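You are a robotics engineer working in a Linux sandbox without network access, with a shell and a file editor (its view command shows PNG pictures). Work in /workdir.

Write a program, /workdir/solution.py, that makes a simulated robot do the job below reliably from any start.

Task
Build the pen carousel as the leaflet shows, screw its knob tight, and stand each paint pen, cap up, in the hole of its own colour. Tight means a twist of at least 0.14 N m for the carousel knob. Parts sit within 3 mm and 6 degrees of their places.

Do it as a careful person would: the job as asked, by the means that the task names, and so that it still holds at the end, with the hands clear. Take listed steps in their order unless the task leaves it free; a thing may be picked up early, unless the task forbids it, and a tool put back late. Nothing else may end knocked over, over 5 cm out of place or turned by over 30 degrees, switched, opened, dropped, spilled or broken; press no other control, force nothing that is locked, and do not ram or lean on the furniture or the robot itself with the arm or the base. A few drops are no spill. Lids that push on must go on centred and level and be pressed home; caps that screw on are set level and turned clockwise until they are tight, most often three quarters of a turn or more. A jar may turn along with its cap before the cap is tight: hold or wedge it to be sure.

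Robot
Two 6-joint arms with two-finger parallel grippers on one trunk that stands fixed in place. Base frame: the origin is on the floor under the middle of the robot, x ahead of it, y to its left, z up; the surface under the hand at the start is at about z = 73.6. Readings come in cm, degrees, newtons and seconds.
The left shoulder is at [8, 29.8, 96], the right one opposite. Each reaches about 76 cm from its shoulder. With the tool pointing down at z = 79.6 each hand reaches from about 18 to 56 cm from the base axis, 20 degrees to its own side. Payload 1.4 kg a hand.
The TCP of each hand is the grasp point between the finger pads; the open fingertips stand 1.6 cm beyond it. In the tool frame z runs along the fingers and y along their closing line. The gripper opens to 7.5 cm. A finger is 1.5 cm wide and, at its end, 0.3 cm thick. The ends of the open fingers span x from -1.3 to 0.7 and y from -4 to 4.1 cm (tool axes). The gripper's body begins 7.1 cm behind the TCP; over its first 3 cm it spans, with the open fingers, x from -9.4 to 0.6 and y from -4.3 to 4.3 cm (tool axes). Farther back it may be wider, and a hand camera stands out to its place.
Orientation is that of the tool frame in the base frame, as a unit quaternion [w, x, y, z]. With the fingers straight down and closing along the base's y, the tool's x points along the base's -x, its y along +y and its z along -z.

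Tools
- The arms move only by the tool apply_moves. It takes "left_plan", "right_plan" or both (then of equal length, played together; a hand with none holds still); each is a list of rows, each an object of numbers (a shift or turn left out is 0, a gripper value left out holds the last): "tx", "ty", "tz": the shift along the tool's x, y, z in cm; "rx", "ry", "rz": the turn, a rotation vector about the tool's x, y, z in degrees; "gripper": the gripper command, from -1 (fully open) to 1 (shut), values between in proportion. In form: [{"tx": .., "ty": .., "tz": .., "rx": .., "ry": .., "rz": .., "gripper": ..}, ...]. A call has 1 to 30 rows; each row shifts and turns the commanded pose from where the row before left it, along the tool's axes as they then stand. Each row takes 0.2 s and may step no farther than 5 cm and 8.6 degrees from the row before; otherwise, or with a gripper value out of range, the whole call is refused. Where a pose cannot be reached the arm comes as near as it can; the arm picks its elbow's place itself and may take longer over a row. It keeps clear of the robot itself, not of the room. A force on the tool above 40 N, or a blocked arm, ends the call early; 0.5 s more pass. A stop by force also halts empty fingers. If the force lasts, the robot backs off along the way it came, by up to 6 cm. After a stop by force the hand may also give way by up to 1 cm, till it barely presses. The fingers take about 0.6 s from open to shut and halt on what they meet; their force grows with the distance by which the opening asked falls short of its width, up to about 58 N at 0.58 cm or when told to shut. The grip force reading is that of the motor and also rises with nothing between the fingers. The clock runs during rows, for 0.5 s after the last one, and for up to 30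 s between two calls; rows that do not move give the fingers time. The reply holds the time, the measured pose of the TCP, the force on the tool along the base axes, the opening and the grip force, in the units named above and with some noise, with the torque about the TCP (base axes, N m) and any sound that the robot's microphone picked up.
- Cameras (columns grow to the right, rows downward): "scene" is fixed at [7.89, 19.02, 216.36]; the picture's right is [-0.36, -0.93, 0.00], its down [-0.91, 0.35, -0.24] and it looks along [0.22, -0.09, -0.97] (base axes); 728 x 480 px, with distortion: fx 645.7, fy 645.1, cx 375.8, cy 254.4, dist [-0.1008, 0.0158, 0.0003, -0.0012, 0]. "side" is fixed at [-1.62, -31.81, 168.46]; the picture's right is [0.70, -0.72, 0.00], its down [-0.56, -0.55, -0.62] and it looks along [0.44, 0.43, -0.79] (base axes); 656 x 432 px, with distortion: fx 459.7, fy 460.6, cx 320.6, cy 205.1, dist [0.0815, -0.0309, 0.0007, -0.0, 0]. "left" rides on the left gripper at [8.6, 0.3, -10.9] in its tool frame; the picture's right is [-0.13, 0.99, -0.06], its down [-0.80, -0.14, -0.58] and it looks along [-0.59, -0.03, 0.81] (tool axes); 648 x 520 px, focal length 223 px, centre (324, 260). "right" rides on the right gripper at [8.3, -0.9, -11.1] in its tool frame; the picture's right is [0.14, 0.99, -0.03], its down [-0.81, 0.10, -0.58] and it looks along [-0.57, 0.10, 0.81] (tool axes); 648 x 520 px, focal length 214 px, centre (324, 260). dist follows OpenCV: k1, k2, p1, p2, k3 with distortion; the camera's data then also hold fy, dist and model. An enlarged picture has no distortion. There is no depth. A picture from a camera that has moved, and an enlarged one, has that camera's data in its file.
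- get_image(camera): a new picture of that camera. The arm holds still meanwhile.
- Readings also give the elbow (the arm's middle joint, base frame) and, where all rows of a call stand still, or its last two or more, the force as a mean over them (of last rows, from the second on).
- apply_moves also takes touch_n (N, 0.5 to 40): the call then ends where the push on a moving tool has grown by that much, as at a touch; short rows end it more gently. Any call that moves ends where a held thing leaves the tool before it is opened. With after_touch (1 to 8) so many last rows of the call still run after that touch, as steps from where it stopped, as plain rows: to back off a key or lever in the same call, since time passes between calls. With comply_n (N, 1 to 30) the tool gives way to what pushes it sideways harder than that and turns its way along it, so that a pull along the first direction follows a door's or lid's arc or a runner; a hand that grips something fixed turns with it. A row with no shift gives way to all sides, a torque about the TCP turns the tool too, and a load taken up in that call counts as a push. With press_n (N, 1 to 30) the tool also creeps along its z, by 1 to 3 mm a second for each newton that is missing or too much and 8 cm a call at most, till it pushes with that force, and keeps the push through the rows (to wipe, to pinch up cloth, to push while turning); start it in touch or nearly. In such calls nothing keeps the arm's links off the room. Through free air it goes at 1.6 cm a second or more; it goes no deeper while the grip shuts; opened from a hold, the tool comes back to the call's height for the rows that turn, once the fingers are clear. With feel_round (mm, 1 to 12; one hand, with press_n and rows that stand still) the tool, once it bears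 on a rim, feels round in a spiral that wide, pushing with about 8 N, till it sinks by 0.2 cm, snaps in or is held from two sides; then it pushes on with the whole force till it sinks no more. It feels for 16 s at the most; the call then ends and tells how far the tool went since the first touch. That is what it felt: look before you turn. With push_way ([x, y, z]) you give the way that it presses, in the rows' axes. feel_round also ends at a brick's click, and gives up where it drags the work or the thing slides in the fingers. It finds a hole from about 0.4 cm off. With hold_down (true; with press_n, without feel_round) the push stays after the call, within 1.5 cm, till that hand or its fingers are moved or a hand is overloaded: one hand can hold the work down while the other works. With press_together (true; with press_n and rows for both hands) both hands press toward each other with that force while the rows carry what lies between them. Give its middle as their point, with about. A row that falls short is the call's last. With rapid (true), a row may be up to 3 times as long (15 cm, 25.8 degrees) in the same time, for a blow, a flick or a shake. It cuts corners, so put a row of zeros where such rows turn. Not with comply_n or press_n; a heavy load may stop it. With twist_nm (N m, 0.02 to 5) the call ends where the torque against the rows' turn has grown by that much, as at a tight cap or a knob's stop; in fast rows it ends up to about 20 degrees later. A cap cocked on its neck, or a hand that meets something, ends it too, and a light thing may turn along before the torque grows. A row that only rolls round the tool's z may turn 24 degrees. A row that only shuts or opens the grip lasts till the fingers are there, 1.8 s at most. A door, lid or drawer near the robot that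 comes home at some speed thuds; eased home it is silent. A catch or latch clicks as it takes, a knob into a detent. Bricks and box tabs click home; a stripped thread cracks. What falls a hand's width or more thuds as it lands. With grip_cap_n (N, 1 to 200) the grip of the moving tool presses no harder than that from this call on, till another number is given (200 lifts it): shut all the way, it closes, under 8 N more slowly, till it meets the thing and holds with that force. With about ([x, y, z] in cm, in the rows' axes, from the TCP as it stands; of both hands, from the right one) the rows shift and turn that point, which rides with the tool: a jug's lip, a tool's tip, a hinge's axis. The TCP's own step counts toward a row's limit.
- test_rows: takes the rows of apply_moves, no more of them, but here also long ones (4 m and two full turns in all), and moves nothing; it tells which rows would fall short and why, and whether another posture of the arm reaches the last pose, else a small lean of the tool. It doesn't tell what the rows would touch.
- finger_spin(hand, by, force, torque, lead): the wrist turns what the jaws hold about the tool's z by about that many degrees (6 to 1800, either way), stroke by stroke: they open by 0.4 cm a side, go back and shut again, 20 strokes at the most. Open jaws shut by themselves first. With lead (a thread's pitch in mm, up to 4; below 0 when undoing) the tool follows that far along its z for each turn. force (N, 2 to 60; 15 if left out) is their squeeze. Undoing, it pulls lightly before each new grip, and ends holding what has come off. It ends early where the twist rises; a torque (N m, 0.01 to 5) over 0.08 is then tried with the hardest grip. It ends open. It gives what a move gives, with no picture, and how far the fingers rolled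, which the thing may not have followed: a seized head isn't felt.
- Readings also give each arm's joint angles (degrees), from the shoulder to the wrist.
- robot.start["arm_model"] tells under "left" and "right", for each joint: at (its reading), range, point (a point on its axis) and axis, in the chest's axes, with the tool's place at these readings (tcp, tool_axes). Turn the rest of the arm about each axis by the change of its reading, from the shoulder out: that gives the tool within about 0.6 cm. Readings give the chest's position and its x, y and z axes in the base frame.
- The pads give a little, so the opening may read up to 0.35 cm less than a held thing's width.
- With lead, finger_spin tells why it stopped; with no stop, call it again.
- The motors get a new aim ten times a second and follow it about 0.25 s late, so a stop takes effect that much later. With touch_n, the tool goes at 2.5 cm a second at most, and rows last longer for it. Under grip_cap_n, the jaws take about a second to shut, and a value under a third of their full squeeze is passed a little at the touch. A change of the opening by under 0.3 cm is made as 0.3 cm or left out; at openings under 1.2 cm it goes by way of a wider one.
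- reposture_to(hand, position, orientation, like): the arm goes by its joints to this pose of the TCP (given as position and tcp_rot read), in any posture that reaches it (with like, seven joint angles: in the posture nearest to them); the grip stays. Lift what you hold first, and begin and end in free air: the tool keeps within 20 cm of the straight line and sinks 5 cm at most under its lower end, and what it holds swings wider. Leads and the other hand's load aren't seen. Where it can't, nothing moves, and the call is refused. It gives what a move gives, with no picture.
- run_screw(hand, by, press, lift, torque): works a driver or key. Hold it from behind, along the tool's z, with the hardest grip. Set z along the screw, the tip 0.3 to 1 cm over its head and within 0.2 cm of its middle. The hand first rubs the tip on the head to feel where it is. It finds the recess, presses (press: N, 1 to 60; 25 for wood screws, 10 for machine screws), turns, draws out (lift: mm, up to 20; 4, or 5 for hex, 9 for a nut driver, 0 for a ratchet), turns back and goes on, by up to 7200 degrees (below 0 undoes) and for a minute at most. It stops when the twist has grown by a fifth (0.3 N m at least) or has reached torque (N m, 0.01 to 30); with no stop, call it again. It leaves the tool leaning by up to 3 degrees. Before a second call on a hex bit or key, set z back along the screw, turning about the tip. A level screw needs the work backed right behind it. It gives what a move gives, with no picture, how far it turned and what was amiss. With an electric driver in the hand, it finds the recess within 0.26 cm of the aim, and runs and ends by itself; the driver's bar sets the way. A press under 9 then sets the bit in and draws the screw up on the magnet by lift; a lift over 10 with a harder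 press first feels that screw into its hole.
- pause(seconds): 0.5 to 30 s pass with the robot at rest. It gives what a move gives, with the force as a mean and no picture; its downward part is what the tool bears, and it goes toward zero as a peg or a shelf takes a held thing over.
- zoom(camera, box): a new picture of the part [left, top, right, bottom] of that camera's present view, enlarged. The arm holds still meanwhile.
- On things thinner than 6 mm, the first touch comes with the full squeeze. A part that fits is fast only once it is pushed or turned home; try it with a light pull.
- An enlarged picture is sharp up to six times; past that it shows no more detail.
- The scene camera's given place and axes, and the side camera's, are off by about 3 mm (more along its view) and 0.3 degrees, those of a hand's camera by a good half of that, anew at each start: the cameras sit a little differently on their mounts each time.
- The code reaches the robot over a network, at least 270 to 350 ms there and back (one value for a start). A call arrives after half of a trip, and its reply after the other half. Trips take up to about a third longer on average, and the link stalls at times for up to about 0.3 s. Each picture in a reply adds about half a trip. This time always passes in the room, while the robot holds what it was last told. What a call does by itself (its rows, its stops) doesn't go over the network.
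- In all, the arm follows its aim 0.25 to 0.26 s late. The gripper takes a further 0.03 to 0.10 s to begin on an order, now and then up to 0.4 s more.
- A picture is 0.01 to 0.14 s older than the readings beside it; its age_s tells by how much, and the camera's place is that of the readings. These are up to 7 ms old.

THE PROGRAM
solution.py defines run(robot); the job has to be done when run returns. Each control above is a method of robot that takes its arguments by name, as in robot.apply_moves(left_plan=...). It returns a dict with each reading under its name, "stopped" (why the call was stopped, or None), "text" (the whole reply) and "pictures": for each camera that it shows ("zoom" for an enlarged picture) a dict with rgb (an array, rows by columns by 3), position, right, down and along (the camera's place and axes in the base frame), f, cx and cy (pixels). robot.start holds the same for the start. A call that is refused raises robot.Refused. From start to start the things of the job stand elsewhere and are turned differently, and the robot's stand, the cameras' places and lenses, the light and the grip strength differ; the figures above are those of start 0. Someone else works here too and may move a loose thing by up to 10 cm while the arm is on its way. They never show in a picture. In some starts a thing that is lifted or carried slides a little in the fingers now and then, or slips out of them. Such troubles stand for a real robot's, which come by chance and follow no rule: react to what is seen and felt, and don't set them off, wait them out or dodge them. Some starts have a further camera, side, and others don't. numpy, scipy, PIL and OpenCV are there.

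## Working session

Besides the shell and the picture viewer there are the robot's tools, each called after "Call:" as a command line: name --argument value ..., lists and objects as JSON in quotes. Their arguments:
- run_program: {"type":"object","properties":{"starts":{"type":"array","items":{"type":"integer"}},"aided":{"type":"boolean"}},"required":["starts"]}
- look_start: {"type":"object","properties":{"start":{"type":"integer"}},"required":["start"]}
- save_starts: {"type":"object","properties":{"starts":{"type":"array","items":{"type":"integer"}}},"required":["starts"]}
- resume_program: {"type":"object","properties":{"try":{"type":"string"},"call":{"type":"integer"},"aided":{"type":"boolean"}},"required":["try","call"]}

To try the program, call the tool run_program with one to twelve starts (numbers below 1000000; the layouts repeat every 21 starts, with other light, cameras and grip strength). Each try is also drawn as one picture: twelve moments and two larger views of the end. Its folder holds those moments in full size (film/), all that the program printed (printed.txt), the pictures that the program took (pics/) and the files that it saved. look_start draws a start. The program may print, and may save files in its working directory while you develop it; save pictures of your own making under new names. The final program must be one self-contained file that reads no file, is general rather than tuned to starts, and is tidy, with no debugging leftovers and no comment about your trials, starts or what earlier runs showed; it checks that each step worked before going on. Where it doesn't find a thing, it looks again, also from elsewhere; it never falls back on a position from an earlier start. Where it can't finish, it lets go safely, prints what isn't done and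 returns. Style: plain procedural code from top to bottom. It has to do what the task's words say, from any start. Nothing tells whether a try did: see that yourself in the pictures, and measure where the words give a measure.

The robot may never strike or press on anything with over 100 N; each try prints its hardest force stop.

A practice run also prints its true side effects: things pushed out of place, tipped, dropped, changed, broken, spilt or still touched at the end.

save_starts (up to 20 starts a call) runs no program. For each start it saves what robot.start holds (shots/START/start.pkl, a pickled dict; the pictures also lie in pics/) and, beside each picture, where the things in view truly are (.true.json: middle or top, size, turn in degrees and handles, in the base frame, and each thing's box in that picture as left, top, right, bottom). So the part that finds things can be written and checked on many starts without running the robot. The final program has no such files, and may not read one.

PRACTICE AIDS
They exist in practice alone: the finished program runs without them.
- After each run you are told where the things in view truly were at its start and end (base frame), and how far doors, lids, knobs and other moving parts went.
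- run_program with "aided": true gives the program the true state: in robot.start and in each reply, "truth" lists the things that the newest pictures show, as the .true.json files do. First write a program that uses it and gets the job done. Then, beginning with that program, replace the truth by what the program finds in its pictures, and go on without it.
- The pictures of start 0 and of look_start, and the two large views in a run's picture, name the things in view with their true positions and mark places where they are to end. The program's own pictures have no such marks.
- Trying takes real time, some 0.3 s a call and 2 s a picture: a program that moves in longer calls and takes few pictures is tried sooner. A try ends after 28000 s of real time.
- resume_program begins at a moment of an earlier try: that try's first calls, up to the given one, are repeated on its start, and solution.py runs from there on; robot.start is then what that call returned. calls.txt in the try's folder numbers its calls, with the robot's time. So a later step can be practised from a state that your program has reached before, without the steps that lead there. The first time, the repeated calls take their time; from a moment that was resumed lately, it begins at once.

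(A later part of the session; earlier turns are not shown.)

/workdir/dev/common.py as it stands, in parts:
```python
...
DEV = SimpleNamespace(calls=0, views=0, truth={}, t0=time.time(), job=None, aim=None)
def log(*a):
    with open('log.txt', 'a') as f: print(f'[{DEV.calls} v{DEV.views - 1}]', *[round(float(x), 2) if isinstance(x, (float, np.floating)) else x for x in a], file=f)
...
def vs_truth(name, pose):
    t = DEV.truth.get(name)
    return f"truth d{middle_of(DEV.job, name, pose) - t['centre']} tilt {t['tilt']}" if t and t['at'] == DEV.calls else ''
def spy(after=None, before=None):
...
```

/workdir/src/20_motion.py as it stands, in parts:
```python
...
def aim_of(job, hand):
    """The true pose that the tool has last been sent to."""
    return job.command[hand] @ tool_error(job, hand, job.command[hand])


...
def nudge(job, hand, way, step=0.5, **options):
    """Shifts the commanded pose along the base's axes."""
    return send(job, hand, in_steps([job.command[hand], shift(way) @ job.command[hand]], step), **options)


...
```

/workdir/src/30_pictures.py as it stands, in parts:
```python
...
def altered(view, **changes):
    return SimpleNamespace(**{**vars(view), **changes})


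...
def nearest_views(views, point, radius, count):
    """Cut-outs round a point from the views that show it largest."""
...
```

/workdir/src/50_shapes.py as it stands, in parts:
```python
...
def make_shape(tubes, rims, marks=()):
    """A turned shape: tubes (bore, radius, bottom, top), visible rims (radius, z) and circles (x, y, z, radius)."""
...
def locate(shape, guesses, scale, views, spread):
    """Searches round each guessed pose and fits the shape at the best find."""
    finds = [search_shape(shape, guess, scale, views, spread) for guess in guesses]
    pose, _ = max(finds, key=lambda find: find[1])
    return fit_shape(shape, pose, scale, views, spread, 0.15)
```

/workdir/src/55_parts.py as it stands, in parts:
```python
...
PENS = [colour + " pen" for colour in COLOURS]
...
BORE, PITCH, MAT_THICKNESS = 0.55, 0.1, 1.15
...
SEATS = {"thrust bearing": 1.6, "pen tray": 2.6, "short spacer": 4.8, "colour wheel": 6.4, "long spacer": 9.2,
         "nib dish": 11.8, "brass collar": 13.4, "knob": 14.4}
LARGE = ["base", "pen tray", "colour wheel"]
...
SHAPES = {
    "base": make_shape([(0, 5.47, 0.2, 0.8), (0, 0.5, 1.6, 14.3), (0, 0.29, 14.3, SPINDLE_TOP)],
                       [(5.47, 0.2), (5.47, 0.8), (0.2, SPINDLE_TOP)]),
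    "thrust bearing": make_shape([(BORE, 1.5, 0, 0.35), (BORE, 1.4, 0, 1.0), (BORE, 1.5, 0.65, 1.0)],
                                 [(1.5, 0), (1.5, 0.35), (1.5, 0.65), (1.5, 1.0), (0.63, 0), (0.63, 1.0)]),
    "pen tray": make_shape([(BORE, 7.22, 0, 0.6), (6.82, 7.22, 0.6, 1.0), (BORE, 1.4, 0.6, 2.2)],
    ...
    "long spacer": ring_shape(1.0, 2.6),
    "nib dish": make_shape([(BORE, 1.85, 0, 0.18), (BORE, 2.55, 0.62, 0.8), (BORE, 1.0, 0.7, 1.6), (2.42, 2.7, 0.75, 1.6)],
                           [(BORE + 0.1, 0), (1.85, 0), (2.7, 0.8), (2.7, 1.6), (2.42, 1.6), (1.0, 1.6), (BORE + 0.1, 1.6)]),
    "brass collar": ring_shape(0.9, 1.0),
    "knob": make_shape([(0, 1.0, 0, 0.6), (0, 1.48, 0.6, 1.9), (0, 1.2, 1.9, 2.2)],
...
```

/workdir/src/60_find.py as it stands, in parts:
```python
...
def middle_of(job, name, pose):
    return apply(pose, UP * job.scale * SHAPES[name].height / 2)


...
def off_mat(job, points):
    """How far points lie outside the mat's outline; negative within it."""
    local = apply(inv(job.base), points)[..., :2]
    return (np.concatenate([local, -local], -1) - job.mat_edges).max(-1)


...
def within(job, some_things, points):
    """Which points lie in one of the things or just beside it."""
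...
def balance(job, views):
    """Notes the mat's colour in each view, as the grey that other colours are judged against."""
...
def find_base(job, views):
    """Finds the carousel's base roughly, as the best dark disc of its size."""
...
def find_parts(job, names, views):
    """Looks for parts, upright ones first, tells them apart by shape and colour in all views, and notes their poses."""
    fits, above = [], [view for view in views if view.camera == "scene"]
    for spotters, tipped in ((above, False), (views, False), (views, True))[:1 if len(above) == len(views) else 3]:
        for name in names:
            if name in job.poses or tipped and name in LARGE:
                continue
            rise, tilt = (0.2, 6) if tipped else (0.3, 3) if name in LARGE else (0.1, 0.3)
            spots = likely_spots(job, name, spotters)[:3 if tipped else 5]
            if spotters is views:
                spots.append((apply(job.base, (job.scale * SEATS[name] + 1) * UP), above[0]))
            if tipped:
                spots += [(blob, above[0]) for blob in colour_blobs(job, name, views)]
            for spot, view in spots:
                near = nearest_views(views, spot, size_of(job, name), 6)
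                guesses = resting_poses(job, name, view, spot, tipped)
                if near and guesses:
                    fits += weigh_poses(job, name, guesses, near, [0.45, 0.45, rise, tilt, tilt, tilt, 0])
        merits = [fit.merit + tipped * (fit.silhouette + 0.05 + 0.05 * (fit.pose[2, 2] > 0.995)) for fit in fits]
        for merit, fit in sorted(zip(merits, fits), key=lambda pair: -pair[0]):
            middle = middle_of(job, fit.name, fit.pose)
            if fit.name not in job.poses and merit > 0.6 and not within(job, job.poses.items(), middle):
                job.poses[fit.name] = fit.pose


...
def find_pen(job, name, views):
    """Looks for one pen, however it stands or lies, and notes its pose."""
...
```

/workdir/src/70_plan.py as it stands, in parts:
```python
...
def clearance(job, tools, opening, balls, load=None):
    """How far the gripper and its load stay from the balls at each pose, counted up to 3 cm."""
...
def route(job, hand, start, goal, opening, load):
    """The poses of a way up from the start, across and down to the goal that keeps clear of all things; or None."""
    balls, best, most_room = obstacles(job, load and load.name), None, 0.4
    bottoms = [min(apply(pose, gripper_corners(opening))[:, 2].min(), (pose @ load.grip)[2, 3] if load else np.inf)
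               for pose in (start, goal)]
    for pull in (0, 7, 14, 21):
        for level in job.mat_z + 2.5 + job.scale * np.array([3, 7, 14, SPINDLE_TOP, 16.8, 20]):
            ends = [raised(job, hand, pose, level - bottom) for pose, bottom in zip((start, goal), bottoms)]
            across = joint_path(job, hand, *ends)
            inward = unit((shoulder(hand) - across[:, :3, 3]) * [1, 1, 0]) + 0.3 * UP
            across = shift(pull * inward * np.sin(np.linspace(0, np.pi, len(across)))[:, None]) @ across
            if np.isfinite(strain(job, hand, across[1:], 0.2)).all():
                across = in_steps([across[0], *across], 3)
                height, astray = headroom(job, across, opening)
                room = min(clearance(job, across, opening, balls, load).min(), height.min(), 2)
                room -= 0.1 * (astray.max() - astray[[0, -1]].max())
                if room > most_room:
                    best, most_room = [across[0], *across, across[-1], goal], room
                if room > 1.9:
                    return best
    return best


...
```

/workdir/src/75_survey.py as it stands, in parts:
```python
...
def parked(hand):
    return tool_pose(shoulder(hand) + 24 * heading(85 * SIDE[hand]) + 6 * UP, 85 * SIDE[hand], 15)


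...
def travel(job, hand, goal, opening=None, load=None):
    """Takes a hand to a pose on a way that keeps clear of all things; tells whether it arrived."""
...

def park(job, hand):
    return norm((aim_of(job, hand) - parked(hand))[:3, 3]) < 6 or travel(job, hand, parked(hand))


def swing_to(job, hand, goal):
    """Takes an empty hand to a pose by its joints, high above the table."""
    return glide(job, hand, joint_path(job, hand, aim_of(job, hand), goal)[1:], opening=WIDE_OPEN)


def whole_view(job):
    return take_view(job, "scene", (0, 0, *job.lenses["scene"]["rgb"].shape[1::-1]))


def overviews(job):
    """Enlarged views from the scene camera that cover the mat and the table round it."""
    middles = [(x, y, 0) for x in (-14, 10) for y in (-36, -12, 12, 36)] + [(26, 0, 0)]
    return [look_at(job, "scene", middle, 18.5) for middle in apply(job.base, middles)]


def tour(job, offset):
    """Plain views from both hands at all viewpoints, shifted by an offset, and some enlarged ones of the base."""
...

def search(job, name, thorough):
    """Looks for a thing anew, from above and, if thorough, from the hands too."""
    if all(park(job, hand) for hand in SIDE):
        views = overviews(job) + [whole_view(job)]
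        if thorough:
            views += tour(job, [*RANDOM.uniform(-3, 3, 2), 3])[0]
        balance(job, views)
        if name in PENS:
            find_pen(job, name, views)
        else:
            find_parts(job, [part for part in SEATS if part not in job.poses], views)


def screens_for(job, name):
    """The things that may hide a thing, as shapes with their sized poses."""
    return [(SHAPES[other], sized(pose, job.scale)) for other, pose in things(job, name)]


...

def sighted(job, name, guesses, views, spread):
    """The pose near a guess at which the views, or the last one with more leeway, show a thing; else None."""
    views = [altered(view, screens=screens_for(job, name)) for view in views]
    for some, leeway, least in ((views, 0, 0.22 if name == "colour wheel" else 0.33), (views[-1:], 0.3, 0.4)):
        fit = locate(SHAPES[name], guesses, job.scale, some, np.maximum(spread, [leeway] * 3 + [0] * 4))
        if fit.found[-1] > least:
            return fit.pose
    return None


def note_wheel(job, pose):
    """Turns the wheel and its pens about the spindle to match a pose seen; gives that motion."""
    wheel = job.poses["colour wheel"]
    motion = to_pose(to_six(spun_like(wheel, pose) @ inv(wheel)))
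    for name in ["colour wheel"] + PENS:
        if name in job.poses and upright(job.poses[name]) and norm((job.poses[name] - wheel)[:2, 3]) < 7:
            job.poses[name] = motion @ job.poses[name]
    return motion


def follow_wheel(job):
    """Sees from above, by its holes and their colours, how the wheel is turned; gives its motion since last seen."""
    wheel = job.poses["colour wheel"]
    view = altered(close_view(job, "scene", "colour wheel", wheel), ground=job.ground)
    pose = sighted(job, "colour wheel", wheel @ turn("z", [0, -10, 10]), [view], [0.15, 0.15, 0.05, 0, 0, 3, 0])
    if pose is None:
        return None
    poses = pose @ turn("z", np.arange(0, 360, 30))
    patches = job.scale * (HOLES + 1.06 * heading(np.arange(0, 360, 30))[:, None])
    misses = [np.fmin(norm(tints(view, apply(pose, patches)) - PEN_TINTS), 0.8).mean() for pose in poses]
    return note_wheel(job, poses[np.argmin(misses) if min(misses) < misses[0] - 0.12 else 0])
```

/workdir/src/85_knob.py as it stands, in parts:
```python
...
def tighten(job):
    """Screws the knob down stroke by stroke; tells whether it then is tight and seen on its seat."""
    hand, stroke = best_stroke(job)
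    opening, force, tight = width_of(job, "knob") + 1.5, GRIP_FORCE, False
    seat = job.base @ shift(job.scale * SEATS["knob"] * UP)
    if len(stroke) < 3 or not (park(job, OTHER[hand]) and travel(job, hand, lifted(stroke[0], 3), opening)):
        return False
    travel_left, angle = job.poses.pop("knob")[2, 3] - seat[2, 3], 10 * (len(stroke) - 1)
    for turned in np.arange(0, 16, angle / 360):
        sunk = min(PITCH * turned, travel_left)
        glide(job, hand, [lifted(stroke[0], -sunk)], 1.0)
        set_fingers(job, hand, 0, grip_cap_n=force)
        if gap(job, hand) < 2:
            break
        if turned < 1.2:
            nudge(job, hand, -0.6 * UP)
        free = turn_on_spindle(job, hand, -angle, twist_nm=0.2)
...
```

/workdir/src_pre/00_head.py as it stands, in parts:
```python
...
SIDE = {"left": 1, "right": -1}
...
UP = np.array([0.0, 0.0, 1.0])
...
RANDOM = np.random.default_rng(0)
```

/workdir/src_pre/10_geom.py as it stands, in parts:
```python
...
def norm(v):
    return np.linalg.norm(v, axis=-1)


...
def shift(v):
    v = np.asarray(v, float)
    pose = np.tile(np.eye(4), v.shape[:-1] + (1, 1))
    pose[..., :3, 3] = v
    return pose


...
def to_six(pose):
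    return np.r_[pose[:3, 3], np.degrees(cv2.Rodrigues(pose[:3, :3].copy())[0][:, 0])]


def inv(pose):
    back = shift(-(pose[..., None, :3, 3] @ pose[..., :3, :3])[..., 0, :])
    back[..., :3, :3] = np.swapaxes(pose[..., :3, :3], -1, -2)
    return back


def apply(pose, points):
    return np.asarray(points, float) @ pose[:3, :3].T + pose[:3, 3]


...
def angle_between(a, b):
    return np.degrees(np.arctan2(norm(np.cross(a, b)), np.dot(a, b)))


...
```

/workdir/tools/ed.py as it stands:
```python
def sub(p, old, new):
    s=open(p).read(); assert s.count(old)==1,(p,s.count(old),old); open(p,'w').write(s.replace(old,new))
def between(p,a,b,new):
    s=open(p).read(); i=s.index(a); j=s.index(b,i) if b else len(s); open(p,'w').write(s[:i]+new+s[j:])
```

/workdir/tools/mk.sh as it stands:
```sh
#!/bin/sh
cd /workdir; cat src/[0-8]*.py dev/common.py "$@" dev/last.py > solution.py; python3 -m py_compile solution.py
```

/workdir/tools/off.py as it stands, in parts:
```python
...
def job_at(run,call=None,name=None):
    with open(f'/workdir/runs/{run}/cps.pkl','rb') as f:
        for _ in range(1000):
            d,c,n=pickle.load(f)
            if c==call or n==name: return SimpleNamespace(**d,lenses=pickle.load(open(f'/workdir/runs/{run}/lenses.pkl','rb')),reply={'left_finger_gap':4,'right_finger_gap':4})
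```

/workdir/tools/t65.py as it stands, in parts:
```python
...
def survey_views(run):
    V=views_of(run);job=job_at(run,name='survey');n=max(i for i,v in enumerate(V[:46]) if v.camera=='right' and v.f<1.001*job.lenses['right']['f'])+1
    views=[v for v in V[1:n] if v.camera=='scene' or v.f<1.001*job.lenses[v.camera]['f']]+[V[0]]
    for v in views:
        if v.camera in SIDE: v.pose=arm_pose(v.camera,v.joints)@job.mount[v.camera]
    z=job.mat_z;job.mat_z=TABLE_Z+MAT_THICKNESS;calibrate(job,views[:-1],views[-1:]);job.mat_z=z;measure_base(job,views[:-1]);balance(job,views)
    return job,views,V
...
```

View /workdir/v/a.png

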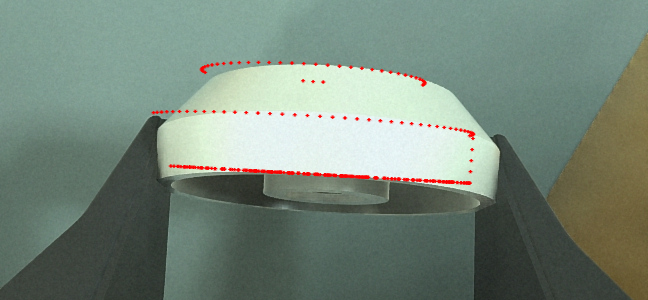

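```bash
cd /workdir/tools; export OPENBLAS_NUM_THREADS=1; python3 - <<'E'
from ed import *
import os
os.chdir('../src')
between('55_parts.py','    "nib dish": make_shape','    "brass collar": ring','''    "nib dish": make_shape([(BORE, 1.8, 0, 0.18), (BORE, 2.55, 0.62, 0.8), (BORE, 1, 0.7, 1.6), (2.42, 2.7, 0.75, 1.6)],
                           [(0.65, 0), (1.8, 0), (2.7, 0.8), (2.7, 1.6), (2.42, 1.6), (1.0, 1.6), (0.65, 1.6)]),
''')
sub('60_find.py',"""            if fit.name not in job.poses and merit > 0.6 and not within(job, job.poses.items(), middle):
""","""            may_lean = fit.name not in LARGE and abs(off_mat(job, middle)) < SHAPES[fit.name].radius
            certain = merit > 0.6 + 0.1 * (may_lean and not tipped)
            if certain and fit.name not in job.poses and not within(job, job.poses.items(), middle):
""")
sub('70_plan.py',"""                room = min(clearance(job, across, opening, balls, load).min(), height.min(), 2)
                room -= 0.1 * (astray.max() - astray[[0, -1]].max())
""","""                gaps = clearance(job, across, opening, balls, load)
                gaps[0] += load is None  # an empty hand may set off from close by a thing
                room = min(gaps.min(), height.min(), 2) - 0.1 * (astray.max() - astray[[0, -1]].max())
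""")
p='75_survey.py'
between(p,"def park(","def swing_to",'''def park(job, hand):
    """Takes an empty hand out of the way, backing it off first where it is hemmed in; tells whether it got there."""
    for _ in range(4):
        if norm((aim_of(job, hand) - parked(hand))[:3, 3]) < 6 or travel(job, hand, parked(hand)):
            return True
        nudge(job, hand, -3 * aim_of(job, hand)[:3, 2], touch_n=6)
    return False


''')
between(p,"def search(","def screens_for","")
between(p,"def sighted(","def note_wheel",'''def sighted(job, name, guesses, views, spread):
    """The pose near a guess at which the views, or the last one with more leeway, show a thing; else None."""
    views = [altered(view, screens=screens_for(job, name)) for view in views]
    pose, to_beat = None, 0.22 if name == "colour wheel" else 0.33
    for some, leeway, handicap in ((views, 0, 0), (views[-1:], 0.3, 0.05)):
        fit = locate(SHAPES[name], guesses, job.scale, some, np.maximum(spread, [leeway] * 3 + [0] * 4))
        if fit.found[-1] - handicap > to_beat:
            pose, to_beat = fit.pose, fit.found[-1]
        if to_beat > 0.45:
            break
    return pose


def follow_base(job, views):
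    """Sees from above whether the bare base has been moved, and shifts its frame along."""
    rough = altered(job)
    if find_base(rough, views):
        guess = job.base @ shift(apply(inv(job.base), rough.base[:3, 3]) * [1, 1, 0])
        near = nearest_views(views, guess[:3, 3], 9, 2) or views
        pose = sighted(job, "base", [guess], near, [0.3, 0.3, 0, 0, 0, 0, 0])
        if pose is not None and norm((pose - job.base)[:2, 3]) > 0.5:
            x, y, _ = apply(inv(job.base), pose[:3, 3])
            job.base, job.mat_edges = job.base @ shift([x, y, 0]), job.mat_edges - [x, y, -x, -y]


def search(job, name, thorough):
    """Looks for a thing anew, from above and, if thorough, from the hands too."""
    if all(park(job, hand) for hand in SIDE):
        views = overviews(job) + [whole_view(job)]
        if name == "thrust bearing":
            follow_base(job, views)
        if thorough:
            views += tour(job, [*RANDOM.uniform(-3, 3, 2), 3])[0]
        balance(job, views)
        if name in PENS:
            find_pen(job, name, views)
        else:
            find_parts(job, [part for part in SEATS if part not in job.poses], views)


''')
sub('85_knob.py',"""opening)):
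        return False
""","""opening)):
        park(job, hand)
        return False
""")
E
cat > t67.py <<'E'
from t65 import *
job=job_at('027_start102',name='tighten');w=route(job,'left',aim_of(job,'left'),parked('left'),3.7,None);print(w and np.array(w)[:5,:3,3])
for run in sys.argv[1:]:
    job,views,V=survey_views(run);b,e=job.base.copy(),job.mat_edges.copy();above=[v for v in views if v.camera=='scene']
    follow_base(job,above);print(run,abs(job.base-b).max())
    job.base=b@shift([3,-5,0]);job.mat_edges=e-[3,-5,-3,5];follow_base(job,above);print('  ',(job.base-b)[:3,3],job.mat_edges-e)
    job.base,job.mat_edges=b,e;old={n:job.poses.pop(n) for n in SEATS};t=time.process_time();find_parts(job,list(SEATS),views)
    print('  ',round(time.process_time()-t),[(n[:6],round(norm(middle_of(job,n,job.poses[n])-middle_of(job,n,old[n])).item(),1),round(angle_between(job.poses[n][:3,2],UP))) if n in job.poses else n+' MISSING' for n in SEATS],flush=True)
E
R=($(ls ../runs | grep '^027')); python3 t67.py ${R[@]:0:5} & python3 t67.py ${R[@]:5} > /tmp/b.txt; wait; cat /tmp/b.txt
```

```text
[[49.85 -6.76 93.15]
 [49.85 -6.76 93.15]
 [50.64 -4.06 93.82]
 [51.28 -1.35 94.48]
 [51.75  1.36 95.14]]
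027_start100 0.0
   [-0.01 -0.    0.  ] [ 0.01  0.   -0.01 -0.  ]
   39 [('thrust', 0.1, 0), ('pen tr', 0.0, 1), ('short ', 0.0, 0), ('colour', 0.1, 1), ('long s', 0.0, 1), ('nib di', 0.1, 0), ('brass ', 0.2, 1), ('knob', 0.0, 0)]
027_start102 0.0
   [ 0.02  0.01 -0.  ] [-0.02 -0.01  0.02  0.01]
   44 [('thrust', 0.0, 1), ('pen tr', 0.0, 0), ('short ', 0.0, 0), ('colour', 0.0, 1), ('long s', 0.1, 0), ('nib di', 1.0, 19), ('brass ', 0.0, 2), ('knob', 0.1, 1)]
027_start118 0.0
   [0.   0.01 0.  ] [-0.   -0.01  0.    0.01]
   33 [('thrust', 0.0, 0), ('pen tr', 0.1, 1), ('short ', 0.1, 1), ('colour', 0.1, 1), ('long s', 0.0, 1), ('nib di', 0.0, 0), ('brass ', 0.0, 1), ('knob', 0.0, 0)]
027_start85 0.0
   [ 0.   -0.03 -0.  ] [ 0.01  0.03 -0.01 -0.03]
   29 [('thrust', 0.2, 0), ('pen tr', 0.2, 0), ('short ', 0.2, 89), ('colour', 0.2, 0), ('long s', 0.2, 0), ('nib di', 0.2, 1), ('brass ', 0.2, 1), ('knob', 0.2, 1)]
027_start86 0.0
   [-0.04  0.02  0.  ] [ 0.03 -0.03 -0.03  0.03]
   22 [('thrust', 0.1, 1), ('pen tr', 0.1, 1), ('short ', 0.3, 1), ('colour', 0.1, 1), ('long s', 0.1, 0), ('nib di', 0.1, 0), ('brass ', 0.1, 0), ('knob', 0.1, 0)]
[[49.85 -6.76 93.15]
 [49.85 -6.76 93.15]
 [50.64 -4.06 93.82]
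 [51.28 -1.35 94.48]
 [51.75  1.36 95.14]]
027_start88 0.0
   [-0.03  0.01  0.  ] [ 0.03 -0.01 -0.03  0.01]
   26 [('thrust', 0.5, 1), ('pen tr', 0.4, 1), ('short ', 0.5, 1), ('colour', 0.4, 0), ('long s', 0.4, 0), ('nib di', 0.5, 0), ('brass ', 0.4, 0), ('knob', 0.4, 1)]
027_start91 0.0
   [-0.03 -0.01  0.  ] [ 0.03 -0.   -0.03  0.  ]
   43 [('thrust', 0.4, 0), ('pen tr', 0.6, 0), ('short ', 0.4, 1), ('colour', 0.4, 0), ('long s', 0.4, 1), ('nib di', 0.3, 0), ('brass ', 0.4, 3), ('knob', 0.5, 0)]
027_start94 0.0
   [0.02 0.   0.  ] [-0.02 -0.    0.02  0.  ]
   25 [('thrust', 1.7, 0), ('pen tr', 1.2, 0), ('short ', 1.4, 0), ('colour', 1.8, 0), ('long s', 1.8, 0), ('nib di', 1.7, 0), ('brass ', 1.5, 0), ('knob', 1.8, 1)]
027_start95 0.0
   [0.   0.02 0.  ] [-0.01 -0.02  0.01  0.02]
   43 [('thrust', 0.2, 1), ('pen tr', 0.2, 0), ('short ', 0.2, 1), ('colour', 0.0, 1), ('long s', 0.2, 0), ('nib di', 0.1, 0), ('brass ', 0.2, 1), ('knob', 0.2, 0)]
027_start96 0.0
   [ 0.  0. -0.] [-0.   -0.01  0.    0.01]
   46 [('thrust', 0.1, 1), ('pen tr', 0.1, 1), ('short ', 0.0, 0), ('colour', 0.1, 1), ('long s', 0.1, 1), ('nib di', 0.1, 1), ('brass ', 0.0, 0), ('knob', 0.1, 94)]
```

```bash
cd /workdir/tools; export OPENBLAS_NUM_THREADS=1; (timeout 550 python3 mock.py 027_start91 2 3 2>&1 | tail -4) & (timeout 550 python3 mock.py 020_start50 3 5 2>&1 | tail -4); wait; cd ..; grep -n '.\{121,\}' src/*.py; python3 - <<'E'
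import sys; sys.path.insert(0,'tools')
from ed import *
between('dev/common.py',"spy(lambda r, pre, job, n, guesses, views, spread: log('  sighted'","spy(lambda r, pre, job, load, view","""def _sighted(r, pre, job, n, guesses, views, spread):
    fit = next((f for f in DEV.fits[-2:] if f.pose is r), DEV.fits[-1]); del DEV.fits[:-6]
    log('  sighted' if r is not None else '  UNSEEN', n, views[-1].camera[0], fit.found, 'moved', middle_of(job, n, fit.pose) - middle_of(job, n, guesses[0]), to_six(inv(guesses[0]) @ fit.pose)[3:], vs_truth(n, fit.pose))
spy(_sighted)('sighted')
""")
E
tools/mk.sh && echo built
```

```text
   slip
short spacer False 13
Not done: the short spacer and all that follows it are not in place
calls 327 sum 14408.270000000017 cpu 86.185540486
   search thrust bearing True
thrust bearing False 10
Not done: the thrust bearing and all that follows it are not in place
calls 175 sum 15586.869999999979 cpu 98.678032262
built
```

```bash
cd /workdir/tools; export OPENBLAS_NUM_THREADS=1; python3 - <<'E'
from ed import *
sub('mock.py',"run(R);","""def _say(n):
    f=getattr(off,n)
    def g(*a,**k):
        r=f(*a,**k)
        if r is None or r is False or r is np.False_ or (isinstance(r,tuple) and r[0] is None): print('no-'+n,end=' ')
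        return r
    setattr(off,n,g)
if len(sys.argv)>4: [_say(n) for n in 'plan_move route sighted reach_down set_in park arrived'.split()]
run(R);""")
E
(timeout 550 python3 mock.py 027_start91 2 3 v 2>&1 | tail -22 | cut -c1-200 > /tmp/b.txt) & (timeout 550 python3 mock.py 020_start50 3 5 v 2>&1 | tail -22| cut -c1-200); wait; echo; cat /tmp/b.txt
```

```text
no-arrived no-sighted    search pen tray False
no-arrived no-reach_down no-arrived    slip
no-set_in    search pen tray False
   slip
no-arrived    slip
no-set_in    search pen tray False
no-arrived pen tray True 8
no-arrived no-reach_down no-arrived no-set_in    slip
no-set_in    search short spacer False
no-arrived no-sighted    search short spacer True
no-arrived    slip
no-set_in    search short spacer False
no-arrived no-set_in    slip
no-set_in    search short spacer False
no-arrived no-set_in    slip
no-set_in    search short spacer False
no-arrived    slip
no-set_in    search short spacer False
no-arrived    slip
no-set_in short spacer False 13
Not done: the short spacer and all that follows it are not in place
calls 327 sum 14408.270000000017 cpu 86.426339976

survey True 20
no-arrived no-set_in    slip
no-set_in    search thrust bearing False
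no-arrived no-reach_down no-arrived no-reach_down    search thrust bearing True
no-arrived no-reach_down    search thrust bearing True
no-arrived no-sighted    search thrust bearing True
no-arrived no-reach_down thrust bearing False 10
Not done: the thrust bearing and all that follows it are not in place
calls 175 sum 15586.869999999979 cpu 100.166953692
```

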